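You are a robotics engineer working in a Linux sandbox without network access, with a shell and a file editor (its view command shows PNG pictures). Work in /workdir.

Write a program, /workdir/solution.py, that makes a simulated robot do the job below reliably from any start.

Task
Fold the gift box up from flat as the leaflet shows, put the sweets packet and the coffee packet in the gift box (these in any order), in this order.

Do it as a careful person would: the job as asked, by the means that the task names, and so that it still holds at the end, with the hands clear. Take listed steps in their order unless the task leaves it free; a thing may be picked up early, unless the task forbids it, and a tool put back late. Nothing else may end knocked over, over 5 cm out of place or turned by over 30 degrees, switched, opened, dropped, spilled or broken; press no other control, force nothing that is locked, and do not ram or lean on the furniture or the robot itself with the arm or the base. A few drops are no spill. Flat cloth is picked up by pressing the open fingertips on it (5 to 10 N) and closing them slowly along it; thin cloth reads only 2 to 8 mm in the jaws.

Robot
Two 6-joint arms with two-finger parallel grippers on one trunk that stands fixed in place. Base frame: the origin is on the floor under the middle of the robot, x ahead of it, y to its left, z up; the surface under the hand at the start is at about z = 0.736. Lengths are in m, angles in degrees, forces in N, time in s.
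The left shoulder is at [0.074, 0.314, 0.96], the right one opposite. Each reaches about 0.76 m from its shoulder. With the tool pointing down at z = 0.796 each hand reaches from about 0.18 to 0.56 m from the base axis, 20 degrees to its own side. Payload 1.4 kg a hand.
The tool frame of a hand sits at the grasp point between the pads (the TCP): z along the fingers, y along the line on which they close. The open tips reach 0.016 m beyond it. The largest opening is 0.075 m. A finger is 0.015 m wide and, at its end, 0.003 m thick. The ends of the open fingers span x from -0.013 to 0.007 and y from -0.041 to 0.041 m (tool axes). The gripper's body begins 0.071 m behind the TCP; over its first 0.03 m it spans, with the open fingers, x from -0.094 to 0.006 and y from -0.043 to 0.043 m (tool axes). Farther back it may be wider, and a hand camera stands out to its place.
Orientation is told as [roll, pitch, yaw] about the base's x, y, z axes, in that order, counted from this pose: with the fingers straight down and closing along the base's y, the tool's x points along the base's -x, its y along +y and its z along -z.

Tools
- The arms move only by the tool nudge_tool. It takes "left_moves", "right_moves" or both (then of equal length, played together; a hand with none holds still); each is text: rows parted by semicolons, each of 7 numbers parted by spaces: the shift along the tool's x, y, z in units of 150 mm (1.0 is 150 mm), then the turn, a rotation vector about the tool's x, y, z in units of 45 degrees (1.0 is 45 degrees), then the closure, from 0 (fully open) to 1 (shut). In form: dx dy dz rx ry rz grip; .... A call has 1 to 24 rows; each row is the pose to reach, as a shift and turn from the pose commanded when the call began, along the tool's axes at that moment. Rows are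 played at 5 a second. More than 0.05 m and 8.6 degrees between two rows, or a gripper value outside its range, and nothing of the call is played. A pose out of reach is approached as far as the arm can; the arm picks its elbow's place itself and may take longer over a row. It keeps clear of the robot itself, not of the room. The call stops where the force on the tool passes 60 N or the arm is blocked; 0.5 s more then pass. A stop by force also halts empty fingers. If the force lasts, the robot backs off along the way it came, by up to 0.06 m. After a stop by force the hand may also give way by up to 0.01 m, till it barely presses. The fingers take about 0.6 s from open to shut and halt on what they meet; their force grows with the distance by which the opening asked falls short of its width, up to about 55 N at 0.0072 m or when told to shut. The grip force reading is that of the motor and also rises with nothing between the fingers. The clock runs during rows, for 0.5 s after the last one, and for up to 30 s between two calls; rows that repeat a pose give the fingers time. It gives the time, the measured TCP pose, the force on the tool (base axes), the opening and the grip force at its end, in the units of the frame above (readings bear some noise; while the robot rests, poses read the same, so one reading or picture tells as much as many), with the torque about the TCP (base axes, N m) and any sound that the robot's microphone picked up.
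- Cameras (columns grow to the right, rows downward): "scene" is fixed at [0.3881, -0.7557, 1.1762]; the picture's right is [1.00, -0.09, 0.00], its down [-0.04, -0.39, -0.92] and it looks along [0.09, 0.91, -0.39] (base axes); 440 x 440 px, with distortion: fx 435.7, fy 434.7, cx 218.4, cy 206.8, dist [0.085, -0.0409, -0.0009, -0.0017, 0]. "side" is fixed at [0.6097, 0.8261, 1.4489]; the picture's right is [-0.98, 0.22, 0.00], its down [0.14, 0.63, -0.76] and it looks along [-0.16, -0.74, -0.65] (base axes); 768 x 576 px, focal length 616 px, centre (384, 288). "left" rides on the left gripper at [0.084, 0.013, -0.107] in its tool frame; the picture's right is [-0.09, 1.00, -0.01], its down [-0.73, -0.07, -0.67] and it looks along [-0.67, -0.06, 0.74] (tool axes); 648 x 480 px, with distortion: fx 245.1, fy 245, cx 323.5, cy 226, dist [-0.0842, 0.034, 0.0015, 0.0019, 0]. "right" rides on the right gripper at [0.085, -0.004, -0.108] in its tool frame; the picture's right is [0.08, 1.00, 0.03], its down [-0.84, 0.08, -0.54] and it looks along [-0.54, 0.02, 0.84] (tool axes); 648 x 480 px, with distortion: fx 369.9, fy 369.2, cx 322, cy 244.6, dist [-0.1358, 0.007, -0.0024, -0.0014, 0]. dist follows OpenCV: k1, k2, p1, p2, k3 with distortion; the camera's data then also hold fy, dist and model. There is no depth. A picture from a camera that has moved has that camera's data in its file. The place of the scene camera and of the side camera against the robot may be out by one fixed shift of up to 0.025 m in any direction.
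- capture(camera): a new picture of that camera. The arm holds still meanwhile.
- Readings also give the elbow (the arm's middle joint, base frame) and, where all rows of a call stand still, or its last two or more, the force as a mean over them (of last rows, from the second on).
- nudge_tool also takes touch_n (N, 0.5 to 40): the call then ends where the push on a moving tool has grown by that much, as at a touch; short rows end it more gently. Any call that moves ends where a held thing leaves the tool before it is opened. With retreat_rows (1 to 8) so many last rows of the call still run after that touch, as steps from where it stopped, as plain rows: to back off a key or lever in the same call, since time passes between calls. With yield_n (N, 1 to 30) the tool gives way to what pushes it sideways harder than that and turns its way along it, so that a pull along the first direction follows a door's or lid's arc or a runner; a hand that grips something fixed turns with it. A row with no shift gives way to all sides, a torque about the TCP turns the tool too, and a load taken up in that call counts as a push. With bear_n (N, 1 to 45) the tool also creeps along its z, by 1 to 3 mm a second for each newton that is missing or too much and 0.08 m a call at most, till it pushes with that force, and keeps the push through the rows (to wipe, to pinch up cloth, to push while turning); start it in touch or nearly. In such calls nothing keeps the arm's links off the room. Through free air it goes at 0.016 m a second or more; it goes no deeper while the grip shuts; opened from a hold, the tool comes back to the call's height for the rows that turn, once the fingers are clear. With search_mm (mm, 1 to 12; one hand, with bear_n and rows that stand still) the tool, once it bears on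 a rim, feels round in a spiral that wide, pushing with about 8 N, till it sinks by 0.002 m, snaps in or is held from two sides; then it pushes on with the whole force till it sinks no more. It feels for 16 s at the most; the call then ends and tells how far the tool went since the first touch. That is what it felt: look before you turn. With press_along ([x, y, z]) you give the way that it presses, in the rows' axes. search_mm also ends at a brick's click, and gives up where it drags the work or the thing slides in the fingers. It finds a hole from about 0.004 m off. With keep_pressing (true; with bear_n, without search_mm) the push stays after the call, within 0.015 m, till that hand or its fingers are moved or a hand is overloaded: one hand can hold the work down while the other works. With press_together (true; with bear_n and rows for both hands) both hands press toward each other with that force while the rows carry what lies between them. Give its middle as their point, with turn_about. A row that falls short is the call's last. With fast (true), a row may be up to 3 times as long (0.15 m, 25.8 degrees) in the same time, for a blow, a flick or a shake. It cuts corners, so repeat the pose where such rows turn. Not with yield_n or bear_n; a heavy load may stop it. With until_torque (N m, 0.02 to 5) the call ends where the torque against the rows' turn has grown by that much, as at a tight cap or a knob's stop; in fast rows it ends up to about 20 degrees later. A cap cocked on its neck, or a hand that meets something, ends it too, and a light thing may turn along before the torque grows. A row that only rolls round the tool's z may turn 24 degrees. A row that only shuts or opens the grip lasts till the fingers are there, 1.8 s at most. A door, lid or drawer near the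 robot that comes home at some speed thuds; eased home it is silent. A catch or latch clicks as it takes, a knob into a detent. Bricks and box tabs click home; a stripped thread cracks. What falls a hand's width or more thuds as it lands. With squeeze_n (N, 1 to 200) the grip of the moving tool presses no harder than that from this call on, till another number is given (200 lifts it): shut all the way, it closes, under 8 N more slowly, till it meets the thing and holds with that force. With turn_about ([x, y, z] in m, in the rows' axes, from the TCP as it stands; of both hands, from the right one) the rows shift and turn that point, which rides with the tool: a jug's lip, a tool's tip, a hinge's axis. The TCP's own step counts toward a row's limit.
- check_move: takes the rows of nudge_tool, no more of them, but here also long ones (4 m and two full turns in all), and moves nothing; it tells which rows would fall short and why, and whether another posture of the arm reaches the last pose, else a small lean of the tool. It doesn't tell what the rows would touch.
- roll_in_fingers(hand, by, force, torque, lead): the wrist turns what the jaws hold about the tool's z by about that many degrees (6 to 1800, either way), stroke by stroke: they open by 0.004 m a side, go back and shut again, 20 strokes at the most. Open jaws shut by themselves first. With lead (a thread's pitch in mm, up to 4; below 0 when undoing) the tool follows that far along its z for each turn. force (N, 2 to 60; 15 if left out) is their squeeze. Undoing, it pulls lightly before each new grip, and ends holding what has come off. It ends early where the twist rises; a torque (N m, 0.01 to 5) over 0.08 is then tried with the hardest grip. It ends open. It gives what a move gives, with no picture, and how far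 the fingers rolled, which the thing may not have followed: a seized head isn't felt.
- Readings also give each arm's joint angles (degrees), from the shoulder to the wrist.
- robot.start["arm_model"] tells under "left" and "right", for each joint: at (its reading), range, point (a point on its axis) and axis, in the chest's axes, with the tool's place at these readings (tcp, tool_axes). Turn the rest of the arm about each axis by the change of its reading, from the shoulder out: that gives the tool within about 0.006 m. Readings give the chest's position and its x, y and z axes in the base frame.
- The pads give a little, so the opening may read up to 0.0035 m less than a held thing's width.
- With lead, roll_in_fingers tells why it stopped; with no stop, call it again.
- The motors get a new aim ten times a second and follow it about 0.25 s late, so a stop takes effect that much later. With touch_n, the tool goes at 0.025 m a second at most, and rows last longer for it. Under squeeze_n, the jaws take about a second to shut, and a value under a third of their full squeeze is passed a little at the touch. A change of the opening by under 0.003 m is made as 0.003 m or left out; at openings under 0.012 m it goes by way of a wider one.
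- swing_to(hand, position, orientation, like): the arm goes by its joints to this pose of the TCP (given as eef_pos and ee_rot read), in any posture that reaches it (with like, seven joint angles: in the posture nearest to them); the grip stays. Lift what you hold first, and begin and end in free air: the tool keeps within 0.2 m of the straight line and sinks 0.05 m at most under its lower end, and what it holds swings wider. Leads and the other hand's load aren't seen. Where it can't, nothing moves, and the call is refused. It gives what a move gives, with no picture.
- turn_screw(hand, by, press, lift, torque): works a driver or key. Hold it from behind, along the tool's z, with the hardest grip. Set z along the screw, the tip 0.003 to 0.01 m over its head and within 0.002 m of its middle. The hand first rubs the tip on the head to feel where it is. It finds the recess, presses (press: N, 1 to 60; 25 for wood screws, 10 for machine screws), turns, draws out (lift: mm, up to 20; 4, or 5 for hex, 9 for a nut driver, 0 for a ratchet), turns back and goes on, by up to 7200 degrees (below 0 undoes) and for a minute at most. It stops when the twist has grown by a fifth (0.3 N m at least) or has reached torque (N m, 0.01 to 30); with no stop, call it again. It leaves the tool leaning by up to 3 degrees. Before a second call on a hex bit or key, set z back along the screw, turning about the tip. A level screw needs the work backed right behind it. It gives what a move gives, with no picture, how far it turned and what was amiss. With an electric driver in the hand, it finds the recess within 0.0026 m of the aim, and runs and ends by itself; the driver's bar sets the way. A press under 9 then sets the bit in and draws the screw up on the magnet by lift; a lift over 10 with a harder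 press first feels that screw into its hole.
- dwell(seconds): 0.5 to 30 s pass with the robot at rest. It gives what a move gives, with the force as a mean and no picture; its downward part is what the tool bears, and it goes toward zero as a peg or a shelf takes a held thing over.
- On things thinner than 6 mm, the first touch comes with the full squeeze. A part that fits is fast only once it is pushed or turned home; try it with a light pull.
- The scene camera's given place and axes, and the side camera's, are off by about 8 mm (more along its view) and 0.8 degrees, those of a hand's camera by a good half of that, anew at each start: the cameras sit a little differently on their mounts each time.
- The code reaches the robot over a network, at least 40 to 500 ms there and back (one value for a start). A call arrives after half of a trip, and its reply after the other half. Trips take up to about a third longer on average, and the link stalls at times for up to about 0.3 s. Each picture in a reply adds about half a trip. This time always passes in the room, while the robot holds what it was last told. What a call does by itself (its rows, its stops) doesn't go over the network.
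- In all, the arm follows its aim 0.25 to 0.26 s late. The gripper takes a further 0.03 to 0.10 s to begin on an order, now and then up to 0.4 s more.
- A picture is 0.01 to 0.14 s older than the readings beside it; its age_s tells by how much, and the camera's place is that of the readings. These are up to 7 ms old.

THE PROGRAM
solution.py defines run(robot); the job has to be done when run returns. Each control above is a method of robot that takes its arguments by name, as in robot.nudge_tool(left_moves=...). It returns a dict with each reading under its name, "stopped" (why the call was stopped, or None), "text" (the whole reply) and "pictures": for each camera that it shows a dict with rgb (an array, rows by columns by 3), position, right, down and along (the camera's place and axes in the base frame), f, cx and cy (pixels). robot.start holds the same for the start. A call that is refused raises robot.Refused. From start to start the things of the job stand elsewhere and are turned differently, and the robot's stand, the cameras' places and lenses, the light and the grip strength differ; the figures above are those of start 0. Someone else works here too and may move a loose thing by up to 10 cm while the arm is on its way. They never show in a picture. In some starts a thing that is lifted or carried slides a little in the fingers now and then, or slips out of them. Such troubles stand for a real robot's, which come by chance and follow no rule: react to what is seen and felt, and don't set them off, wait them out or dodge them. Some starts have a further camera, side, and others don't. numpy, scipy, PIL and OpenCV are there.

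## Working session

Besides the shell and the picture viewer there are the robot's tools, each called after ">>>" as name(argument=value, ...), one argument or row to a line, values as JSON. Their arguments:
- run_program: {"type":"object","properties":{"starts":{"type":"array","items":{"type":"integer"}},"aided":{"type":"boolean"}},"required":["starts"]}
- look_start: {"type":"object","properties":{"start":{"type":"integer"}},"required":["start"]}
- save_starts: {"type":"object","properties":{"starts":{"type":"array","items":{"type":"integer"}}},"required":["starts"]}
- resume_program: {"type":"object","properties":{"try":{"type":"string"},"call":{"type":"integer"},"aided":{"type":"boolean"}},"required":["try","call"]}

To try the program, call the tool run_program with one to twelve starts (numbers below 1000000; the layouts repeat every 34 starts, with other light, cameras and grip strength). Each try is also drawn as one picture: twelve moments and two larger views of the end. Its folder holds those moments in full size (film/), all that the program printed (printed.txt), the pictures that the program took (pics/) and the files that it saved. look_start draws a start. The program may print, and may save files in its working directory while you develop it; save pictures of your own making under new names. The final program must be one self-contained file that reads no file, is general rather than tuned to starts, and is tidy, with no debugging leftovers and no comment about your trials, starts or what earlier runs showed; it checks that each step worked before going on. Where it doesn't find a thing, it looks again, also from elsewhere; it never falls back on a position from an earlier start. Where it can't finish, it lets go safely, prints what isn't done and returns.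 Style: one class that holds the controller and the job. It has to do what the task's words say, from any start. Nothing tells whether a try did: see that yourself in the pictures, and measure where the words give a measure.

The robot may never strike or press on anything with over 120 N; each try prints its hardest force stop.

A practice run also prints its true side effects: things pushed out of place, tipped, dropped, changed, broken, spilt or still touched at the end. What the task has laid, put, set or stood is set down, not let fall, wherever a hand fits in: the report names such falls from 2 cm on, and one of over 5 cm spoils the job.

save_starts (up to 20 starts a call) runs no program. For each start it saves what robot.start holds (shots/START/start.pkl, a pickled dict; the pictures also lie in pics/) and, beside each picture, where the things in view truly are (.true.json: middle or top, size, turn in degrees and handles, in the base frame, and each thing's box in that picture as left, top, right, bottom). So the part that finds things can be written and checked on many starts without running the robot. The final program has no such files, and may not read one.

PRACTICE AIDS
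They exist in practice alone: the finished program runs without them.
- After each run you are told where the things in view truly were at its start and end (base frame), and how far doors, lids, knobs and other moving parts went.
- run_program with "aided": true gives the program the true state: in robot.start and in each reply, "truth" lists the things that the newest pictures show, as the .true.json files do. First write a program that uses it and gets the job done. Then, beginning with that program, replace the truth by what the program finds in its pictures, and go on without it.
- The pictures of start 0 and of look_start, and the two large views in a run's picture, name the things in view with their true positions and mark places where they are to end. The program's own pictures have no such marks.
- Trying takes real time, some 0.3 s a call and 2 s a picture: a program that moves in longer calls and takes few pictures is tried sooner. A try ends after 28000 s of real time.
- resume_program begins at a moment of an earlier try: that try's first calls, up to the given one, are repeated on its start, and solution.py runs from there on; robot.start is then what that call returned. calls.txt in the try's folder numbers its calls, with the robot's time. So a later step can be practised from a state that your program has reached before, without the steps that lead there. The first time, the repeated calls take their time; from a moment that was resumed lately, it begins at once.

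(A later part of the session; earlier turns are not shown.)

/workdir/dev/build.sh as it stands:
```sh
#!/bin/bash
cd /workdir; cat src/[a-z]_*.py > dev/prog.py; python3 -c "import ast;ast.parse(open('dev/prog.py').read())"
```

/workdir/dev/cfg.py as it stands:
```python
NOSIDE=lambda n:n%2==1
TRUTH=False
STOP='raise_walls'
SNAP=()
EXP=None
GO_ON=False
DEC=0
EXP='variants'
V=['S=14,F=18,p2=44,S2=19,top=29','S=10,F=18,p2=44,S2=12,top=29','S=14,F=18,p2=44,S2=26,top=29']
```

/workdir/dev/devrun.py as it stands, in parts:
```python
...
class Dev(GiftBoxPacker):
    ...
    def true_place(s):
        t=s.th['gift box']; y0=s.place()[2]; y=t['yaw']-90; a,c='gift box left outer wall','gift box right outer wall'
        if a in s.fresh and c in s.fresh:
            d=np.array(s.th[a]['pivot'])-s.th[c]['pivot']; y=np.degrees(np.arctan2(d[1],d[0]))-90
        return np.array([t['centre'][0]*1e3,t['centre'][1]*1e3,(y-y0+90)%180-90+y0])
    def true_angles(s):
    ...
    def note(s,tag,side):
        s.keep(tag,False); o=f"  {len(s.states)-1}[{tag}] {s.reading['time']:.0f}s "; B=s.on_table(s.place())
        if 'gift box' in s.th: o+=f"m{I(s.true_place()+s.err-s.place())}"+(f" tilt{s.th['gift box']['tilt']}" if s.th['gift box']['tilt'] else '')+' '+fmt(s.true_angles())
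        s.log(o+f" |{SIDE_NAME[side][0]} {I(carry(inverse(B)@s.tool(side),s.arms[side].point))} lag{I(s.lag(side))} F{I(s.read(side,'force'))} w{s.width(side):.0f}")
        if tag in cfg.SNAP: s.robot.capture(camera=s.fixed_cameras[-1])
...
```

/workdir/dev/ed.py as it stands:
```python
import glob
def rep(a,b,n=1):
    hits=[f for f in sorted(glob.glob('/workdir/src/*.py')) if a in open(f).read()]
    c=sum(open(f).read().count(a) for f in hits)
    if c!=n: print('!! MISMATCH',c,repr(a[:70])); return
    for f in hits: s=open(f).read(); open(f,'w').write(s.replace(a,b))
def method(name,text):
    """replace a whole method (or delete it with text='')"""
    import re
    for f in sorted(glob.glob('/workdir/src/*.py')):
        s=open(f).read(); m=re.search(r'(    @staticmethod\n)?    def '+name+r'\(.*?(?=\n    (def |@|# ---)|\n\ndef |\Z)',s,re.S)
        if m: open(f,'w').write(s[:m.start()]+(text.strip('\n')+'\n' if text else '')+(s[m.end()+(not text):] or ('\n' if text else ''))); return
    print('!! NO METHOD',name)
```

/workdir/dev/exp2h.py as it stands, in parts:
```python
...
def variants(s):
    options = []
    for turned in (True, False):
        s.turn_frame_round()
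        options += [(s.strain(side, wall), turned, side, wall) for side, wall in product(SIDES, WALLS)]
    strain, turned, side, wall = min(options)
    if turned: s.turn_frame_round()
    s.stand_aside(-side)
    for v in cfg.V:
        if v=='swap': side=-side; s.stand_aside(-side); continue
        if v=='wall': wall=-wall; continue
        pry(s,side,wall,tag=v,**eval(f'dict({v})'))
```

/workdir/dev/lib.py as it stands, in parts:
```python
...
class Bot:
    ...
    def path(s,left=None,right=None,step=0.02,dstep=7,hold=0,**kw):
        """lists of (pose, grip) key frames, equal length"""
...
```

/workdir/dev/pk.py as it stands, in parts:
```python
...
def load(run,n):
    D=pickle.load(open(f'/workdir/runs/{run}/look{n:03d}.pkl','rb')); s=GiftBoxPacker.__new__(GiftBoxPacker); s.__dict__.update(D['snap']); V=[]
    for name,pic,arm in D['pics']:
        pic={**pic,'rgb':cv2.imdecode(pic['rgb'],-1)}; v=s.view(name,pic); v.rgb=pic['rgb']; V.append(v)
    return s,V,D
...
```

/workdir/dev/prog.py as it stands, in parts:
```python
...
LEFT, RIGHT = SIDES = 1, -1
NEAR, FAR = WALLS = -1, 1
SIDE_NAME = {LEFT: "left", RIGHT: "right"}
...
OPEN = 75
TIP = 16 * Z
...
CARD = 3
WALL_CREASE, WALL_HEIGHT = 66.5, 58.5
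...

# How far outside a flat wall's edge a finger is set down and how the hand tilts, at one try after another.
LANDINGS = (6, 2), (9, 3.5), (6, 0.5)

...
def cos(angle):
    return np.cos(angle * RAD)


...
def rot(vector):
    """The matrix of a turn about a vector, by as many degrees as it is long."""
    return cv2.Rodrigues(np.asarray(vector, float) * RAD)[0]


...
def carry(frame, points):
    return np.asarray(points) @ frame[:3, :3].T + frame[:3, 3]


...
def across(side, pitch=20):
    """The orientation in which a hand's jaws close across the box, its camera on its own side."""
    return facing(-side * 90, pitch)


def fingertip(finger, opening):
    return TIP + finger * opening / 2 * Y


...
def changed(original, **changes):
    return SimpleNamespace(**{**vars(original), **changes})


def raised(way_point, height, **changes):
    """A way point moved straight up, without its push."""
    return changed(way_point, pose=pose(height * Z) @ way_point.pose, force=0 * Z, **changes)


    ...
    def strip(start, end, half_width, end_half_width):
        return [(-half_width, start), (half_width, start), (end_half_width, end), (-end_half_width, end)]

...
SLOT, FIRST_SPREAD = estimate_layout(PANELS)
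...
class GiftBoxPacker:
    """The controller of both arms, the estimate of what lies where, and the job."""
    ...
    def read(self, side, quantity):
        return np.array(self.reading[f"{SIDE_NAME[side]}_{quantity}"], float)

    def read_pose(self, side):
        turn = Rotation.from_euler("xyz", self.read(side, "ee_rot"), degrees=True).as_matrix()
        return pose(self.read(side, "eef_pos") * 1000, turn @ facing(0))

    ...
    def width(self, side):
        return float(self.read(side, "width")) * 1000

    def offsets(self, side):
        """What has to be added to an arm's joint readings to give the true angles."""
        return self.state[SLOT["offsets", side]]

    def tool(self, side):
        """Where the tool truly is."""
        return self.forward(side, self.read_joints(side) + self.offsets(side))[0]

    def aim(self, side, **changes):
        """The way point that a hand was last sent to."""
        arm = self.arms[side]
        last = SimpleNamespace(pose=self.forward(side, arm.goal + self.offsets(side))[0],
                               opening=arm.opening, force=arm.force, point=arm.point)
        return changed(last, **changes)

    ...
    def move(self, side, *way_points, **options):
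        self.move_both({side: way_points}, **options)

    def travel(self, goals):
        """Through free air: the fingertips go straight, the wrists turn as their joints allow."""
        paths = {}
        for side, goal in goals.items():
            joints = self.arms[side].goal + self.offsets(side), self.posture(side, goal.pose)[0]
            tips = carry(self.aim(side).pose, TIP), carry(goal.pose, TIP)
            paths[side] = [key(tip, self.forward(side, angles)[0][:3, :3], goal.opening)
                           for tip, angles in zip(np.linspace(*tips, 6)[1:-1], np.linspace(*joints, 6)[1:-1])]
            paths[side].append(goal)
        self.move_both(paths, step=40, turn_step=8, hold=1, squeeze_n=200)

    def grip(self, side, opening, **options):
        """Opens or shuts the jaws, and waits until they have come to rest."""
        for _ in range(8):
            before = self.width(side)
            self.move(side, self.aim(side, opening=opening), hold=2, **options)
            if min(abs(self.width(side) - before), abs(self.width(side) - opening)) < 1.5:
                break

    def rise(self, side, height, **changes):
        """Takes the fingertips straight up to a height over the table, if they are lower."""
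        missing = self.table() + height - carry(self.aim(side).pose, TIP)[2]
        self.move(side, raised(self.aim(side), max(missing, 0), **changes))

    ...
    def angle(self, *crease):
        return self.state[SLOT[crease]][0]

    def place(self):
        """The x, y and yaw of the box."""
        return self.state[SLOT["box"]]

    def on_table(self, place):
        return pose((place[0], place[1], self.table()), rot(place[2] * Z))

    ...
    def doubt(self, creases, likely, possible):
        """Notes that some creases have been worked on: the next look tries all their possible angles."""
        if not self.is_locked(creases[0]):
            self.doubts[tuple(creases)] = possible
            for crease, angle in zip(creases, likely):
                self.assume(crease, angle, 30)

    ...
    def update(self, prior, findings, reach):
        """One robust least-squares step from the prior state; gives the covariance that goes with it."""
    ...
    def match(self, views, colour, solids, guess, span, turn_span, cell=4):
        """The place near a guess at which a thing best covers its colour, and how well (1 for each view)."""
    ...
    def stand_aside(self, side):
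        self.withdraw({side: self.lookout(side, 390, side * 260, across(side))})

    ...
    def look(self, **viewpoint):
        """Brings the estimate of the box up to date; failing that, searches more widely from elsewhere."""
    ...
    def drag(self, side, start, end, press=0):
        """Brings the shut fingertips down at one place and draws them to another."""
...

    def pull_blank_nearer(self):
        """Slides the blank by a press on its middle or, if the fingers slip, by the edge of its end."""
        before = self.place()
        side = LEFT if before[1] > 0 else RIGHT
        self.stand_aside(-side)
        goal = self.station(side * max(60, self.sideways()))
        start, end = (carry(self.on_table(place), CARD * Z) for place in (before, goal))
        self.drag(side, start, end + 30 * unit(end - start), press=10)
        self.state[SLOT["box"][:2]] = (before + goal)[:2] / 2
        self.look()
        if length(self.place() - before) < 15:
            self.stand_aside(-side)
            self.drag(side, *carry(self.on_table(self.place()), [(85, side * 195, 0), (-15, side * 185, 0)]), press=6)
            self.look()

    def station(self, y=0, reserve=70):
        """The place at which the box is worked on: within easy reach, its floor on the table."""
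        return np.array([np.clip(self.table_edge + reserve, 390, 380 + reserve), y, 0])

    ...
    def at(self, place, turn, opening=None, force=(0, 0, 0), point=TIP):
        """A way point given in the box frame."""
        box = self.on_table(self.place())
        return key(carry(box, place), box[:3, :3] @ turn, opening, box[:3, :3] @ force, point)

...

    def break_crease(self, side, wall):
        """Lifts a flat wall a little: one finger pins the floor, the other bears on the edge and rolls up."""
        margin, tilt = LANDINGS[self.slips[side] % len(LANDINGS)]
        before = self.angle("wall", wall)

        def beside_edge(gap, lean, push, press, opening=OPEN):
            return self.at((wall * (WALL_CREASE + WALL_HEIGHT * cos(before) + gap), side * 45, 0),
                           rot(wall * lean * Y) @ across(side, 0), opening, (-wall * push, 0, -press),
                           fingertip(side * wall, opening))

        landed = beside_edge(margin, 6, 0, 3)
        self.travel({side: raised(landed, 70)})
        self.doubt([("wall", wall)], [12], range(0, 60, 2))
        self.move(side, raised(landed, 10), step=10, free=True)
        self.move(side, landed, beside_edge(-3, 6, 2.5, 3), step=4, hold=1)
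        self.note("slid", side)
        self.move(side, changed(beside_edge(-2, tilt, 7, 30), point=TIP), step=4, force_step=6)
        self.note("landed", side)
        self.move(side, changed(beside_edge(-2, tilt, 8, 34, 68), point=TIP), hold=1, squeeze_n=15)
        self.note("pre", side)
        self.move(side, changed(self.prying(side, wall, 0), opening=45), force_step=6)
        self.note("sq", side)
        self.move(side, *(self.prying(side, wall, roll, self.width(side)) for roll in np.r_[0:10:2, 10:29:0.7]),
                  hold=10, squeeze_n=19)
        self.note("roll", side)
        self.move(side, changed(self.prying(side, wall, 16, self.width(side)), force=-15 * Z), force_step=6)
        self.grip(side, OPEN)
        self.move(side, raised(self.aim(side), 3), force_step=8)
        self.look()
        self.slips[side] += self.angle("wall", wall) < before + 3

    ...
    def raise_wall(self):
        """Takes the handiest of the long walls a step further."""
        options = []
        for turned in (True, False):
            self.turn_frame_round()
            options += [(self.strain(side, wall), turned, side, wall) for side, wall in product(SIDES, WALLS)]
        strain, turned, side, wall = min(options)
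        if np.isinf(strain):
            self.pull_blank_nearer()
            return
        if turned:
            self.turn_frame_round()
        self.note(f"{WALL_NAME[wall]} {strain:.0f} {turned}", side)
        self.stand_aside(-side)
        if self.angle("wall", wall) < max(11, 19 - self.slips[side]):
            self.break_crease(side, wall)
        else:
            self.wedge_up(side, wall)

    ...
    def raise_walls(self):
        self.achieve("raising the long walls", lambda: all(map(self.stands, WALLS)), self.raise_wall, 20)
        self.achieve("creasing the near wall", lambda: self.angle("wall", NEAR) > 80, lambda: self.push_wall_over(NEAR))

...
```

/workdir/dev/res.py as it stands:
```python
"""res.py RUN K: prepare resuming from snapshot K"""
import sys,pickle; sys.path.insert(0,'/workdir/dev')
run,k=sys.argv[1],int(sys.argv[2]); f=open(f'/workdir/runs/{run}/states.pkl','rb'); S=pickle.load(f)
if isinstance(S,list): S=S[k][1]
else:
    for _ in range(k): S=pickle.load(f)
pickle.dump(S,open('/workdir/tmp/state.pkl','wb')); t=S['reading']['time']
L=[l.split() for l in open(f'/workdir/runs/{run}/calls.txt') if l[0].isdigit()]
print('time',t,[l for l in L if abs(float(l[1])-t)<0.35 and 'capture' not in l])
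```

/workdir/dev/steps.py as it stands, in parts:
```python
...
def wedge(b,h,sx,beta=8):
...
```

```bash
cd /workdir && grep -v 'left the tool' runs/080_start22/log.txt | cut -c1-420
```

```text
resumed 206.4 206.4
cams ['scene', 'side']
l-1 S=14,F=18,p2=44,S2=19,top=29: m4 a0.1 65:0.9:g16:y-2 62:4.5:g16:y-1 62:4.7:g15:y-1 62:6.7:g15:y-1 62:8.2:g16:y-1 45:0.0:g0:y-1 rest0.0
l-1 S=10,F=18,p2=44,S2=12,top=29: m0 a-0.0 68:0.4:g21:y-4 67:4.4:g9:y-5 67:4.9:g9:y-4 66:6.7:g8:y-4 66:8.6:g8:y-4 66:9.9:g8:y-4 66:12.3:g10:y-5 66:13.6:g9:y-4 45:0.1:g0:y-3 rest0.1
l-1 S=14,F=18,p2=44,S2=26,top=29: m0 a0.0 63:0.2:g14:y-5 54:4.8:g27:y-4 54:6.8:g27:y-4 54:8.1:g27:y-4 54:9.2:g27:y-5 46:0.0:g0:y-6 rest0.0
```

```bash
cd /workdir && cat > dev/cop.py <<'EOF'
import sys,pickle,glob,re; sys.path.insert(0,'/workdir/dev')
from prog import *
def cop(s,side,wall):
    R=s.on_table(s.place())[:3,:3]; F=R.T@s.read(side,'force'); T=R.T@s.read(side,'wrist_torque')*1000
    t=R.T@s.tool(side)[:3,:3]; T=T-np.cross(t@TIP,F)
    return -T[1]/F[2]*wall, np.degrees(np.arcsin(t[0,2]))*wall
if __name__=='__main__':
  for d in sorted(sum([glob.glob(f'/workdir/runs/{g}') for g in sys.argv[1:]],[])):
    L={int(m[1]):(m[2],l) for l in open(d+'/log.txt') if (m:=re.match(r'  (\d+)\[(\w+)',l))}
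    f=open(d+'/states.pkl','rb'); o=d[15:17]+'_'+d.split('start')[-1]; k=-1
    while True:
        try: S=pickle.load(f); k+=1
        except EOFError: break
        if k not in L or L[k][0] not in('landed','pre','sq','roll'): continue
        tag,l=L[k]; m=re.search(r'\|(.) \[(-?)',l); side=LEFT if m[1]=='l' else RIGHT; wall=-1 if m[2] else 1
        s=GiftBoxPacker.__new__(GiftBoxPacker); s.__dict__.update(S)
        if tag=='landed': o+=f" {m[1]}{'NF'[wall>0]}("
        if tag=='roll': o+='>'+re.search(r'W\[(-?\d+),(-?\d+)',l)[1+(wall>0)]+')'
        else: o+='c%.0f r%.1f '%cop(s,side,wall)+(f"w{s.width(side):.0f}|" if tag!='landed' else '|')
    print(o)
EOF
python3 dev/cop.py '079*' '076*' '065*' '066_start3*' '063_start13'
```

```text
63_13 lN(c28 r-0.6 |c12 r-0.1 w58|>0) lN(c-5 r-1.6 |c0 r-2.0 w69|>38)c-56 r-9.3 w30| lF(c39 r-3.9 |c-4 r-2.9 w61|>34)c-3 r-7.0 w28|
65_14 lF(c33 r-4.4 |c-14 r-2.7 w66|>34)c-4 r-7.6 w29| lN(c-14 r-0.9 |c-24 r-1.8 w70|>12)c-61 r-10.7 w23|
65_15 rF(c36 r-4.1 |c-18 r-2.6 w70|>40)c-52 r-7.1 w35| lN(c-27 r-1.2 |c-30 r-2.0 w71|>41)c36 r-9.8 w27|
65_16 rN(c2 r-0.4 |c-16 r-1.9 w65|>37)c-44 r-10.6 w22| rF(c51 r-4.1 |c5 r-3.0 w70|>40)c-19 r-7.4 w28|
65_18 rF(c-13 r-4.2 |c7 r-3.2 w73|>42)c-24 r-7.7 w30| rN(c14 r-0.3 |c-12 r-1.1 w66|>38)c-39 r-8.5 w29|
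65_35 lF(c36 r-4.1 |c-12 r-2.6 w66|>36)c-63 r-7.5 w29| lN(c-5 r-0.9 |c-23 r-1.7 w70|>40)c-48 r-9.2 w29|
65_43 lN(c-6 r-2.1 |c2 r-2.7 w71|>40)c-39 r-8.3 w34| lF(c38 r-4.1 |c-12 r-3.2 w66|>36)c-34 r-7.0 w31|
66_32 rN(c14 r-1.3 |c-6 r-1.6 w74|>39)c-49 r-8.7 w36| rF(c37 r-4.1 |c-9 r-2.9 w65|>36)c6 r-7.5 w30|
66_33 lF(c43 r-4.1 |c19 r-1.5 w58|>0) lF(c11 r-4.0 |c4 r-3.2 w71|>40)c-21 r-7.8 w33| rN(c-33 r-1.6 |c-20 r-2.4 w68|>39)c-51 r-10.0 w27|
76_22 rF(c-40 r-3.7 |c-12 r-4.2 w71|c-42 r-2.0 w71|>1) rF(c9 r-4.1 |c40 r-4.6 w69|c-38 r-1.6 w63|>34) rF(c-17 r-4.0 |c46 r-4.8 w68|c-38 r-1.9 w66|>46)c-37 r-7.6 w28| lN(c-10 r-1.4 |c19 r-1.4 w68|c-47 r0.4 w66|>0) lN(c26 r-1.5 |c31 r-1.6 w67|c-47 r0.9 w64|>0) lN(c-49 r-0.8 |c-6 r-1.1 w73|c-43 r-0.4 w73|>3) rN(c-25 r-1.4 |c23 r-1.5 w68|c-42 r1.4 w67|>7) rN(c36 r-2.3 |c35 r-1.7 w68|c-40 r1.2 w64|>40) rN(c36 r-2.3 |c46 r-1.8 w69|c-40 r1.0 w66|>51)c-24 r-9.9 w22|
79_22 rF(c-38 r-3.4 |c3 r-4.3 w70|c-41 r-2.4 w70|>4) rF(c-41 r-3.4 |c0 r-4.4 w69|c-41 r-2.5 w68|>38) rF(c-41 r-3.6 |c13 r-4.5 w69|c-39 r-2.9 w68|>48)c-34 r-7.4 w21| lN(c20 r-1.6 |c30 r-1.6 w67|c-45 r-0.8 w63|>0) rN(c8 r-1.6 |c28 r-1.5 w68|c-39 r-0.2 w65|>3) rN(c8 r-1.7 |c31 r-1.5 w70|c-41 r-0.3 w65|>6) rN(c35 r-3.6 |c39 r-2.7 w68|c-39 r-0.6 w62|>38) rN(c35 r-4.0 |c38 r-3.1 w69|c-38 r-0.5 w62|>45) rN(c28 r-1.8 |c22 r-1.5 w68|c-8 r-1.6 w60|>75)c-180 r-11.7 w2|
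```

```bash
cd /workdir
cat > tmp/e.py <<'EOF'
import sys; sys.path.insert(0,'/workdir/dev')
from ed import *
rep('''    def offsets(self, side):''','''    def load_centre(self, side):
        """Where on the line between its fingertips a pressing hand bears its load."""
        force, torque = (self.read(side, name) @ self.read_pose(side)[:3, :3] for name in ("force", "wrist_torque"))
        return (1000 * torque - np.cross(TIP, force))[0] / min(force[2], -10)

    def offsets(self, side):''')
EOF
python3 tmp/e.py; dev/build.sh
cat > dev/exp.py <<'EOF'
from prog import *
import cfg
def pry(s,side,wall,S=13,F=13,F0=2,top=29,tilt=2,p2=44,y=45,tag='',S2=None,dr=2,stop=15.2,p1=34):
    A=lambda:s.true_angles()['wall',wall]
    C=lambda:side*wall*s.load_centre(side)
    base=across(side,0)
    def be(gap, lean, push, press, opening=OPEN):
        return s.at((wall * (125 + gap), side * y, 0), rot(wall * lean * Y) @ base, opening, (-wall * push, 0, -press), fingertip(side * wall, opening))
    landed=be(6,6,0,3)
    s.travel({side: raised(landed, 30)})
    s.move(side, raised(landed,10), step=10, free=True)
    s.move(side, landed, be(-3,6,2.5,3), step=4, hold=1)
    m=s.true_place()+s.err-s.place()
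    o=f'{SIDE_NAME[side][0]}{wall} {tag}: m{m[0]:.0f} a{A():.1f}'
    for _ in range(4):
        s.move(side, changed(be(-2, tilt, 0, p1), point=TIP), step=4, force_step=6,hold=1); o+=f' t{tilt:.1f}c{C():.0f}'
        if abs(C())<20: break
        tilt-=1.3*np.sign(C())
    s.move(side, s.aim(side,opening=45,force=be(0,0,F0,p1).force), hold=3, squeeze_n=S); w=s.width(side)
    o+=f" w{w:.0f}c{C():.0f}g{s.read(side,'grasp_force'):.0f} |"
    rolls = [s.at((wall*(124-w),side*y,CARD),rot(-wall*roll*Y)@base,45,force=(-wall*F,0,-p2),point=fingertip(-side*wall,w)) for roll in np.arange(0, top+.1, dr)]
    for i in range(len(rolls)):
        s.move(side,rolls[i],**({'squeeze_n':S2} if S2 and i>0 else {}))
        o+=f" {s.width(side):.0f}:{A():.1f}:g{s.read(side,'grasp_force'):.0f}"
        if s.width(side)<50 or A()>stop: break
    s.move(side,raised(rolls[i//2], 0), turn_step=5)
    s.move(side,raised(s.aim(side), 3), force_step=8)
    s.grip(side, OPEN,squeeze_n=200); s.rise(side,35)
    s.state[SLOT['box']]=s.true_place()+s.err
    s.log(o+f" rest{A():.1f}")
def variants(s):
    side,wall=LEFT,NEAR
    s.stand_aside(-side)
    for v in cfg.V:
        if v=='swap': side=-side; s.stand_aside(-side); continue
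        pry(s,side,wall,tag=v,**eval(f'dict({v})'))
EOF
head -7 dev/cfg.py > tmp/c && cp tmp/c dev/cfg.py; cat >> dev/cfg.py <<'EOF'
EXP='variants'
V=['S=10,F=5,p2=34','S=10,F=13,stop=14','S=13,F=13,stop=14','S=13,F=18,stop=14','S=13,F=13,S2=19,stop=40']
EOF
python3 dev/res.py 076_start22 28
```

```text
time 206.4 [['113', '206.4', 's', 'nudge_tool']]
```

>>> resume_program(
  try="076_start22",
  call=113,
  aided=true,
)

```text
start 22: the program ran to its end; ended at 335 s after 85 calls; force stops 0; side effects: none; picture: runs/081_start22/film.png
truly, at the start (base frame, m): gift box middle [0.367, -0.139, 0.747], turned -86.0 degrees; sweets packet middle [0.348, 0.305, 0.76], turned -14.0 degrees; gift box inside top [0.371, -0.139, 0.748], turned -86.0 degrees; coffee packet middle [0.245, -0.373, 0.762], turned -18.0 degrees; gift box right front ear middle [0.282, -0.28, 0.747], turned to 0.0 degrees (shut 90.0, open 0.0); gift box left front ear middle [0.263, -0.011, 0.747], turned to 0.0 degrees (shut 90.0, open 0.0); gift box right outer wall middle [0.376, -0.276, 0.747], turned to 0.0 degrees (shut 90.0, open 0.0); gift box left wall top middle [0.355, 0.031, 0.747], turned to 0.0 degrees (shut 90.0, open 0.0); gift box left inner wall middle [0.353, 0.062, 0.747], turned to 0.0 degrees (shut 90.0, open 0.0); gift box right wall top middle [0.378, -0.308, 0.747], turned to 0.0 degrees (shut 90.0, open 0.0); gift box left outer wall middle [0.357, -0.002, 0.747], turned to 0.0 degrees (shut 90.0, open 0.0); gift box front wall middle [0.271, -0.145, 0.747], turned to 0.0 degrees (shut 90.0, open 0.0); gift box right inner wall middle [0.38, -0.34, 0.747], turned to 0.0 degrees (shut 90.0, open 0.0); gift box right back ear middle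 [0.47, -0.267, 0.747], turned to 0.0 degrees (shut 90.0, open 0.0); gift box left back ear middle [0.452, 0.002, 0.747], turned to 0.0 degrees (shut 90.0, open 0.0); gift box back wall middle [0.462, -0.132, 0.747], turned to 0.0 degrees (shut 90.0, open 0.0)
truly, at the end (base frame, m): gift box middle [0.398, -0.051, 0.747], turned -88.0 degrees; sweets packet middle [0.385, 0.37, 0.76], turned 2.0 degrees; gift box inside top [0.402, -0.051, 0.748], turned -88.0 degrees; coffee packet middle [0.242, -0.374, 0.762], turned -18.0 degrees; gift box front wall middle [0.303, -0.054, 0.747], turned to 0.0 degrees (shut 90.0, open 0.0); gift box left front ear middle [0.3, 0.081, 0.747], turned to 0.1 degrees (shut 90.0, open 0.0); gift box left outer wall middle [0.394, 0.087, 0.747], turned to 0.0 degrees (shut 90.0, open 0.0); gift box left wall top middle [0.393, 0.119, 0.747], turned to -0.0 degrees (shut 90.0, open 0.0); gift box right front ear middle [0.308, -0.189, 0.747], turned to 0.2 degrees (shut 90.0, open 0.0); gift box back wall middle [0.478, -0.048, 0.773], turned to 62.0 degrees (shut 90.0, open 0.0); gift box left inner wall middle [0.392, 0.151, 0.747], turned to -0.0 degrees (shut 90.0, open 0.0); gift box left back ear middle [0.473, 0.086, 0.771], turned to -0.0 degrees (shut 90.0, open 0.0); gift box right inner wall middle [0.405, -0.252, 0.747], turned to 0.0 degrees (shut 90.0, open 0.0); gift box right outer wall middle [0.403, -0.188, 0.747], turned to 0.1 degrees (shut 90.0, open 0.0); gift box right wall top middle [0.404, -0.221, 0.747], turned to -0.0 degrees (shut 90.0, open 0.0); gift box right back ear middle [0.482, -0.183, 0.771], turned to 0.0 degrees (shut 90.0, open 0.0)
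truly, parts that move: gift box right front ear turns from 90 (shut) to 0 (open) degrees: 0 at the start, 0 to 0.2 on the way, 0.2 at the end; gift box left front ear turns from 90 (shut) to 0 (open) degrees: 0 at the start, 0 to 0.1 on the way, 0.1 at the end; gift box right outer wall turns from 90 (shut) to 0 (open) degrees: 0 at the start, 0 to 0.2 on the way, 0.1 at the end; gift box left wall top turns from 90 (shut) to 0 (open) degrees: 0 at the start, 0 to 0 on the way, -0 at the end; gift box left inner wall turns from 90 (shut) to 0 (open) degrees: 0 at the start, 0 to 0 on the way, -0 at the end; gift box right wall top turns from 90 (shut) to 0 (open) degrees: 0 at the start, 0 to 0 on the way, -0 at the end; gift box left outer wall turns from 90 (shut) to 0 (open) degrees: 0 at the start, 0 to 0.3 on the way, 0 at the end; gift box front wall turns from 90 (shut) to 0 (open) degrees: 0 at the start, 0 to 15.7 on the way, 0 at the end
```

```bash
cd /workdir && grep -v 'left the tool' runs/$(ls runs | tail -1)/log.txt | cut -c1-420
```

```text
resumed 206.4 206.4
cams ['scene', 'side']
l-1 S=10,F=5,p2=34: m4 a0.1 t2.0c19 w58c-4g6 | 56:0.2:g7 56:2.0:g7 56:4.0:g7 56:5.3:g6 54:0.0:g0 44:0.0:g0 rest0.0
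l-1 S=10,F=13,stop=14: m0 a0.0 t2.0c10 w62c-9g7 | 60:0.1:g9 60:3.1:g8 60:4.7:g8 59:6.9:g8 59:8.7:g7 59:10.7:g7 59:13.0:g7 59:14.6:g6 rest0.0
l-1 S=13,F=13,stop=14: m0 a0.0 t2.0c0 w64c-19g9 | 64:0.5:g9 64:3.0:g9 64:5.2:g8 64:7.1:g8 64:9.6:g14 63:11.4:g14 63:13.8:g12 63:15.7:g12 rest0.0
l-1 S=13,F=18,stop=14: m1 a0.0 t2.0c20 w59c-20g9 | 55:0.0:g9 53:0.2:g15 53:0.4:g15 53:1.4:g15 53:3.8:g15 53:5.6:g15 53:7.4:g14 53:8.9:g15 44:0.5:g0 rest0.4
l-1 S=13,F=13,S2=19,stop=40: m3 a0.4 t2.0c19 w58c-24g10 | 55:0.2:g8 55:2.4:g15 55:4.0:g15 55:6.0:g15 55:8.0:g16 55:9.4:g17 55:10.7:g14 46:0.1:g0 rest0.0
```

```bash
cd /workdir && python3 - <<'EOF'
s=open('dev/exp.py').read()
s=s.replace("p1=34):","p1=34,c0=-8,Fp=2):").replace("be(-2, tilt, 0, p1)","be(-2, tilt, Fp, p1)").replace("F0=2,","F0=4,")
s=s.replace("if abs(C())<20: break","if abs(C()-c0)<12: break").replace("tilt-=1.3*np.sign(C())","tilt-=np.clip((C()-c0)/14,-2,2)")
s=s.replace("""o+=f" w{w:.0f}c""","""o+=f" m{(s.true_place()+s.err-s.place())[0]:.0f} w{w:.0f}c""")
s=s.replace("""        o+=f" {s.width(side):.0f}:{A():.1f}""","""        if i%2==0 or i>4: o+=f" {s.width(side):.0f}:{A():.1f}""")
open('dev/exp.py','w').write(s)
EOF
cat >> dev/cfg.py <<'EOF'
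V=['S=11,stop=13','S=11,stop=13,c0=-18','S=11,stop=13,c0=-18,Fp=0,F0=0','S=11,stop=13,F0=7,Fp=5','S=11,stop=13,F0=10,Fp=10,tilt=4,p1=42','S=11,stop=13,F0=13,Fp=13,tilt=4,p1=44','S=12,F=15,S2=16,stop=40']
EOF
```

```text
(no output)
```

>>> resume_program(
  try="076_start22",
  call=113,
  aided=true,
)

```text
start 22: the program ran to its end; ended at 394 s after 126 calls; force stops 0; side effects: none; picture: runs/082_start22/film.png
truly, at the start (base frame, m): gift box middle [0.367, -0.139, 0.747], turned -86.0 degrees; sweets packet middle [0.348, 0.305, 0.76], turned -14.0 degrees; gift box inside top [0.371, -0.139, 0.748], turned -86.0 degrees; coffee packet middle [0.245, -0.373, 0.762], turned -18.0 degrees; gift box right front ear middle [0.282, -0.28, 0.747], turned to 0.0 degrees (shut 90.0, open 0.0); gift box left front ear middle [0.263, -0.011, 0.747], turned to 0.0 degrees (shut 90.0, open 0.0); gift box right outer wall middle [0.376, -0.276, 0.747], turned to 0.0 degrees (shut 90.0, open 0.0); gift box left wall top middle [0.355, 0.031, 0.747], turned to 0.0 degrees (shut 90.0, open 0.0); gift box left inner wall middle [0.353, 0.062, 0.747], turned to 0.0 degrees (shut 90.0, open 0.0); gift box right wall top middle [0.378, -0.308, 0.747], turned to 0.0 degrees (shut 90.0, open 0.0); gift box left outer wall middle [0.357, -0.002, 0.747], turned to 0.0 degrees (shut 90.0, open 0.0); gift box front wall middle [0.271, -0.145, 0.747], turned to 0.0 degrees (shut 90.0, open 0.0); gift box right inner wall middle [0.38, -0.34, 0.747], turned to 0.0 degrees (shut 90.0, open 0.0); gift box right back ear middle [0.47, -0.267, 0.747], turned to 0.0 degrees (shut 90.0, open 0.0); gift box left back ear middle [0.452, 0.002, 0.747],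 turned to 0.0 degrees (shut 90.0, open 0.0); gift box back wall middle [0.462, -0.132, 0.747], turned to 0.0 degrees (shut 90.0, open 0.0)
truly, at the end (base frame, m): gift box middle [0.413, -0.049, 0.747], turned -92.0 degrees; sweets packet middle [0.385, 0.37, 0.76], turned 2.0 degrees; gift box inside top [0.417, -0.049, 0.748], turned -92.0 degrees; coffee packet middle [0.242, -0.374, 0.762], turned -18.0 degrees; gift box front wall middle [0.318, -0.046, 0.748], turned to 2.6 degrees (shut 90.0, open 0.0); gift box left front ear middle [0.323, 0.089, 0.748], turned to 0.1 degrees (shut 90.0, open 0.0); gift box left outer wall middle [0.418, 0.089, 0.747], turned to 0.2 degrees (shut 90.0, open 0.0); gift box left wall top middle [0.419, 0.121, 0.747], turned to 0.0 degrees (shut 90.0, open 0.0); gift box back wall middle [0.493, -0.052, 0.773], turned to 62.1 degrees (shut 90.0, open 0.0); gift box right front ear middle [0.315, -0.18, 0.748], turned to 0.2 degrees (shut 90.0, open 0.0); gift box left inner wall middle [0.42, 0.153, 0.747], turned to 0.0 degrees (shut 90.0, open 0.0); gift box left back ear middle [0.497, 0.083, 0.771], turned to 0.0 degrees (shut 90.0, open 0.0); gift box right inner wall middle [0.407, -0.25, 0.747], turned to -0.0 degrees (shut 90.0, open 0.0); gift box right outer wall middle [0.409, -0.186, 0.747], turned to 0.0 degrees (shut 90.0, open 0.0); gift box right wall top middle [0.408, -0.219, 0.747], turned to -0.0 degrees (shut 90.0, open 0.0); gift box right back ear middle [0.488, -0.186, 0.771], turned to 0.0 degrees (shut 90.0, open 0.0)
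truly, parts that move: gift box right front ear turns from 90 (shut) to 0 (open) degrees: 0 at the start, 0 to 0.2 on the way, 0.2 at the end; gift box left front ear turns from 90 (shut) to 0 (open) degrees: 0 at the start, 0 to 0.1 on the way, 0.1 at the end; gift box right outer wall turns from 90 (shut) to 0 (open) degrees: 0 at the start, 0 to 0.3 on the way, 0 at the end; gift box left wall top turns from 90 (shut) to 0 (open) degrees: 0 at the start, 0 to 0 on the way, 0 at the end; gift box left inner wall turns from 90 (shut) to 0 (open) degrees: 0 at the start, 0 to 0 on the way, 0 at the end; gift box right wall top turns from 90 (shut) to 0 (open) degrees: 0 at the start, 0 to 0 on the way, -0 at the end; gift box left outer wall turns from 90 (shut) to 0 (open) degrees: 0 at the start, 0 to 0.5 on the way, 0.2 at the end; gift box front wall turns from 90 (shut) to 0 (open) degrees: 0 at the start, 0 to 17.6 on the way, 2.6 at the end
```

```bash
cd /workdir && grep -v 'left the tool' runs/$(ls runs | tail -1)/log.txt | cut -c1-420
```

```text
resumed 206.4 206.4
cams ['scene', 'side']
l-1 S=11,stop=13: m4 a0.1 t2.0c7 t0.9c2 m5 w70c-7g6 | 68:0.1:g12 68:4.7:g10 68:9.3:g10 68:11.2:g9 68:13.2:g8 rest0.0
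l-1 S=11,stop=13,c0=-18: m3 a0.0 t2.0c17 t0.0c-23 m3 w73c-10g7 | 72:0.1:g11 72:5.2:g10 71:9.8:g9 71:12.1:g8 71:14.0:g8 rest0.0
l-1 S=11,stop=13,c0=-18,Fp=0,F0=0: m3 a0.0 t2.0c22 t0.0c-17 m3 w71c-18g8 | 70:0.0:g8 69:4.8:g15 69:9.1:g14 68:11.2:g13 68:13.5:g12 rest0.0
l-1 S=11,stop=13,F0=7,Fp=5: m0 a0.0 t2.0c5 t1.0c-16 m0 w71c-12g10 | 71:0.0:g9 71:5.6:g8 71:10.1:g7 69:12.6:g13 69:14.9:g12 rest0.5
l-1 S=11,stop=13,F0=10,Fp=10,tilt=4,p1=42: m0 a0.5 t4.0c28 t2.0c-5 m0 w68c-1g8 | 68:1.0:g8 68:6.2:g7 67:10.4:g11 67:12.8:g10 67:15.1:g9 rest1.9
l-1 S=11,stop=13,F0=13,Fp=13,tilt=4,p1=44: m0 a1.9 t4.0c29 t2.0c9 t0.8c-7 m12 w62c8g2 | 54:1.2:g8 53:1.9:g8 53:5.4:g8 53:7.2:g7 53:9.0:g8 53:10.4:g7 47:0.7:g0 rest0.5
l-1 S=12,F=15,S2=16,stop=40: m4 a0.5 t2.0c26 t0.0c-14 m6 w70c-15g9 | 70:0.5:g10 69:4.5:g16 69:9.3:g14 69:11.0:g14 69:13.3:g12 69:15.3:g11 68:17.6:g10 46:2.6:g0 rest2.6
```

```bash
cd /workdir && cat > tmp/e.py <<'EOF'
import sys; sys.path.insert(0,'/workdir/dev')
from ed import *
method('prying','''
    def prying(self, side, wall, roll, width=68, effort=1):
        """A way point with one fingertip on the floor and the other rolled up with the wall's edge."""
        return self.at((wall * (WALL_CREASE + WALL_HEIGHT - 1 - width), side * 45, CARD),
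                       rot(-wall * roll * Y) @ across(side, 0), point=fingertip(-side * wall, width),
                       force=effort * np.array([-wall * min(13 + 0.8 * roll, 23), 0, -43]))

    def land_beside_edge(self, side, wall, margin, balance):
        """Sets one fingertip on the table against a flat wall's edge, and shares the load with the other."""
        edge = WALL_CREASE + WALL_HEIGHT * cos(self.angle("wall", wall))

        def beside(gap, tilt, push, press):
            return self.at((wall * (edge + gap), side * 45, 0), rot(wall * tilt * Y) @ across(side, 0), OPEN,
                           (-wall * push, 0, -press), fingertip(side * wall, OPEN))

        landed, tilt = beside(margin, 6, 0, 3), 1.5
        self.travel({side: raised(landed, 70)})
        self.move(side, raised(landed, 10), step=10, free=True)
        self.move(side, landed, beside(-3, 6, 2, 3), step=4, hold=1)
        self.note("slid", side)
        for _ in range(5):
            self.move(side, changed(beside(-2, tilt, 3, 34), point=TIP), step=4, force_step=6, hold=1)
            self.note(f"tilt {tilt:.1f} {side * wall * self.load_centre(side):.0f}", side)
            excess = side * wall * self.load_centre(side) - balance
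            if abs(excess) < 12:
                break
            tilt -= np.clip(excess / 14, -2, 2)
''')
method('break_crease','''
    def break_crease(self, side, wall):
        """Lifts a flat wall a little: one finger pins the floor, the other bears on the edge and rolls up."""
        margin, balance, effort = PRIES[sum(self.slips.values()) % len(PRIES)]
        before = self.angle("wall", wall)
        self.slips[side] += 1
        self.land_beside_edge(side, wall, margin, balance)
        self.note("landed", side)
        self.doubt([("wall", wall)], [15], range(0, 60, 2))
        self.move(side, self.aim(side, opening=45), hold=3, squeeze_n=13)
        self.note("pre", side)
        rolls = [self.prying(side, wall, roll, self.width(side), effort) for roll in np.r_[0:10:2, 10:29:0.7]]
        self.move(side, *rolls[:5])
        self.note("sq", side)
        self.move(side, *rolls[5:], hold=10, squeeze_n=20)
        self.note("roll", side)
        self.move(side, changed(self.prying(side, wall, 16, self.width(side)), force=-15 * Z), force_step=6)
        self.grip(side, OPEN)
        self.move(side, raised(self.aim(side), 3), force_step=8)
        self.look()
        if self.angle("wall", wall) > before + 3:
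            self.slips[side] -= 1
''')
rep('''# How far outside a flat wall's edge a finger is set down and how the hand tilts, at one try after another.
LANDINGS = (6, 2), (9, 3.5), (6, 0.5)''','''# Ways to pry a flat wall up, taken in turn after each slip: how far outside its edge the finger lands,
# how far outward of the hand's middle the load is to lie, and what share of the full push is used.
PRIES = (6, -6, 0.8), (9, -10, 1), (6, 8, 1), (9, -16, 1)''')
rep("max(11, 19 - self.slips[side])","max(11, 18 - sum(self.slips.values()) / 2)")
rep("self.raise_wall, 20)","self.raise_wall, 30)")
rep('''        if np.isinf(strain):
            self.pull_blank_nearer()''','''        if np.isinf(strain) or self.place()[0] < min(self.table_edge + 40, self.station()[0] - 25):
            self.shift_blank()''')
rep('''def pull_blank_nearer(self):
        """Slides the blank by a press''','''def shift_blank(self):
        """Slides the blank toward its station by a press''')
rep('''            self.stand_aside(-side)
            self.drag(side, *carry(self.on_table(self.place()), [(85, side * 195, 0), (-15, side * 185, 0)]), press=6)
''','''            behind = np.copysign(1, (start - end) @ rot(before[2] * Z) @ X)
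            stroke = (behind * 85, side * 195, 0), (-behind * 15, side * 185, 0)
            self.stand_aside(-side)
            self.drag(side, *carry(self.on_table(self.place()), stroke), press=6)
''')
EOF
python3 tmp/e.py; dev/build.sh; head -7 dev/cfg.py > tmp/c && cp tmp/c dev/cfg.py; python3 dev/res.py 066_start22 4
cat > dev/pry.py <<'EOF'
import sys,re,glob
for f in sorted(glob.glob(f'/workdir/runs/{sys.argv[1]}/log.txt')):
    o=f'{f[14:17]}_{f[23:-8]}'; s=1; wait=False
    for l in open(f):
        m=re.match(r'  \d+\[(\w+)([^]]*)\].* m\[(-?\d+).*\|(.) \[(-?\d+).* F(\S+) w(\d+)',l); W=re.search(r'W\[(-?\d+),(-?\d+)',l)
        if l.startswith('look') and wait: o+=f">{W[1+(s>0)]})"; wait=False
        if not m: continue
        t=m[1]
        if t=='slid': s=1 if int(m[5])>0 else -1; o+=f" {m[4]}{'NF'[s>0]}(m{int(m[3])*s}"; wait=True
        if t=='tilt': o+=' '+m[2].strip().replace(' ',':')
        if t in('pre','sq'): o+=f" w{m[7]}"
        if t in('sq','roll'): o+=f" F{sum(v*v for v in eval(m[6]))**.5:.0f}"
        if t=='roll': o+=f" w{m[7]} m{int(m[3])*s} a{W[1+(s>0)]}"
        if t=='down': s=1 if int(m[5])>0 else -1; o+=f" wedge({W[1+(s>0)]}"; wait=True
        if t=='dragged': o+=' drag'
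    if len(o)>9: print(o)
EOF
python3 dev/sum.py 079 22 70 73 | cut -c1-120
```

```text
time 59.0 [['45', '59.0', 's', 'nudge_tool']]
== 70 raising the long walls
  71[dragged] m[-5,-2,0] W[40,62] |r [-42,-3,5] lag[-32,-10,-2] F[9,3,6] w0
look23 q0.90 [428,-51,5] W[41,62] err[5,0,0] z-1
  72[dragged] m[-22,4,-11] |r [7,-186,1] lag[-22,-1,-1] F[7,0,3] w0
look24 q0.96 [404,-46,-8] W[39,62] err[6,1,-1] z-1
== 73 raising the long walls
```

>>> resume_program(
  try="066_start22",
  call=45,
  aided=true,
)

```text
start 22: the program ran to its end; ended at 708 s after 336 calls; force stops 0; side effects: none; picture: runs/083_start22/film.png
truly, at the start (base frame, m): gift box middle [0.367, -0.139, 0.747], turned -86.0 degrees; sweets packet middle [0.348, 0.305, 0.76], turned -14.0 degrees; gift box inside top [0.371, -0.139, 0.748], turned -86.0 degrees; coffee packet middle [0.245, -0.373, 0.762], turned -18.0 degrees; gift box right front ear middle [0.282, -0.28, 0.747], turned to 0.0 degrees (shut 90.0, open 0.0); gift box left front ear middle [0.263, -0.011, 0.747], turned to 0.0 degrees (shut 90.0, open 0.0); gift box right outer wall middle [0.376, -0.276, 0.747], turned to 0.0 degrees (shut 90.0, open 0.0); gift box left wall top middle [0.355, 0.031, 0.747], turned to 0.0 degrees (shut 90.0, open 0.0); gift box left inner wall middle [0.353, 0.062, 0.747], turned to 0.0 degrees (shut 90.0, open 0.0); gift box right wall top middle [0.378, -0.308, 0.747], turned to 0.0 degrees (shut 90.0, open 0.0); gift box left outer wall middle [0.357, -0.002, 0.747], turned to 0.0 degrees (shut 90.0, open 0.0); gift box front wall middle [0.271, -0.145, 0.747], turned to 0.0 degrees (shut 90.0, open 0.0); gift box right inner wall middle [0.38, -0.34, 0.747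], turned to 0.0 degrees (shut 90.0, open 0.0); gift box right back ear middle [0.47, -0.267, 0.747], turned to 0.0 degrees (shut 90.0, open 0.0); gift box left back ear middle [0.452, 0.002, 0.747], turned to 0.0 degrees (shut 90.0, open 0.0); gift box back wall middle [0.462, -0.132, 0.747], turned to 0.0 degrees (shut 90.0, open 0.0)
truly, at the end (base frame, m): gift box middle [0.397, -0.04, 0.747], turned -95.0 degrees; sweets packet middle [0.385, 0.37, 0.76], turned 2.0 degrees; gift box inside top [0.401, -0.041, 0.748], turned -95.0 degrees; coffee packet middle [0.245, -0.373, 0.762], turned -18.0 degrees; gift box right back ear middle [0.464, -0.182, 0.771], turned to 0.0 degrees (shut 90.0, open 0.0); gift box left inner wall middle [0.415, 0.161, 0.747], turned to 0.0 degrees (shut 90.0, open 0.0); gift box left wall top middle [0.412, 0.129, 0.747], turned to 0.1 degrees (shut 90.0, open 0.0); gift box left back ear middle [0.488, 0.087, 0.771], turned to -0.0 degrees (shut 90.0, open 0.0); gift box right inner wall middle [0.378, -0.241, 0.747], turned to 0.0 degrees (shut 90.0, open 0.0); gift box right wall top middle [0.381, -0.209, 0.747], turned to -0.0 degrees (shut 90.0, open 0.0); gift box left outer wall middle [0.409, 0.097, 0.747], turned to 0.1 degrees (shut 90.0, open 0.0); gift box right outer wall middle [0.384, -0.177, 0.747], turned to 0.0 degrees (shut 90.0, open 0.0); gift box left front ear middle [0.315, 0.102, 0.747], turned to 0.1 degrees (shut 90.0, open 0.0); gift box right front ear middle [0.291, -0.166, 0.747], turned to 0.1 degrees (shut 90.0, open 0.0); gift box back wall middle [0.477, -0.047, 0.773], turned to 61.4 degrees (shut 90.0, open 0.0); gift box front wall middle [0.301, -0.032, 0.747], turned to 0.0 degrees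 (shut 90.0, open 0.0)
truly, parts that move: gift box right front ear turns from 90 (shut) to 0 (open) degrees: 0 at the start, 0 to 0.2 on the way, 0.1 at the end; gift box left front ear turns from 90 (shut) to 0 (open) degrees: 0 at the start, 0 to 0.1 on the way, 0.1 at the end; gift box right outer wall turns from 90 (shut) to 0 (open) degrees: 0 at the start, 0 to 2.1 on the way, 0 at the end; gift box left wall top turns from 90 (shut) to 0 (open) degrees: 0 at the start, 0 to 0.1 on the way, 0.1 at the end; gift box left inner wall turns from 90 (shut) to 0 (open) degrees: 0 at the start, 0 to 0 on the way, 0 at the end; gift box right wall top turns from 90 (shut) to 0 (open) degrees: 0 at the start, 0 to 0 on the way, -0 at the end; gift box left outer wall turns from 90 (shut) to 0 (open) degrees: 0 at the start, 0 to 1.5 on the way, 0.1 at the end; gift box front wall turns from 90 (shut) to 0 (open) degrees: 0 at the start, 0 to 0.6 on the way, 0 at the end
```

```bash
cd /workdir && python3 dev/pry.py '083*'; python3 dev/sum.py 083
```

```text
083_22 rF(m0 1.5:-42 3.5:51 1.5:-44 3.5:47 1.5:-43 w71 w44 F34 F26 w44 m-1 a1>1) rF(m0 1.5:-41 3.5:-6 w63 w62 F34 F26 w54 m0 a34>9) rF(m0 1.5:-42 3.5:-3 w63 w62 F34 F26 w53 m0 a46>24) wedge(22 w30 F5>63) lN(m0 1.5:-16 w65 w44 F33 F35 w44 m-14 a0>0) rN(m-1 1.5:-41 3.5:46 1.5:-38 3.5:47 1.5:-30 w73 w46 F33 F33 w43 m-9 a1>2) rN(m0 1.5:-39 3.1:47 1.1:-42 3.0:45 1.0:-43 w74 w50 F32 F33 w45 m-6 a0>0) rN(m-5 1.5:-40 3.5:52 1.5:-21 2.6:47 0.6:-39 w74 w51 F24 F27 w45 m-10 a1>0) rN(m0 1.5:-43 3.5:49 1.5:-43 3.5:46 1.5:-40 w74 w53 F32 F33 w44 m-7 a0>1) rN(m-2 1.5:-39 3.5:47 1.5:-42 3.5:49 1.5:-42 w74 w46 F34 F33 w45 m-5 a0>1) rN(m-2 1.5:-40 3.2:51 1.2:-39 2.8:46 0.8:-41 w74 w54 F32 F33 w45 m-10 a0>1) rN(m-4 1.5:-42 3.5:49 1.5:-39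 3.5:47 1.5:-37 w74 w45 F28 F28 w44 m-8 a0>0) rN(m-3 1.5:-41 3.5:50 1.5:-37 3.4:47 1.4:-38 w74 w47 F33 F34 w44 m-8 a0>1) rN(m-3 1.5:-39 3.5:49 1.5:-41 3.5:47 1.5:-42 w73 w45 F33 F34 w44 m-8 a0>1) rN(m-1 1.5:-41 3.3:51 1.3:-42 3.2:48 1.2:-43 w74 w45 F34 F33 w44 m-6 a0>0) drag drag
22: raislw:0 12 21 30 37 45 57 69 81 93 105 117 129 141 153 165 168 GAVE UP 'dev limit' time 707 real 692 cpu 22 qmin 0.93
```

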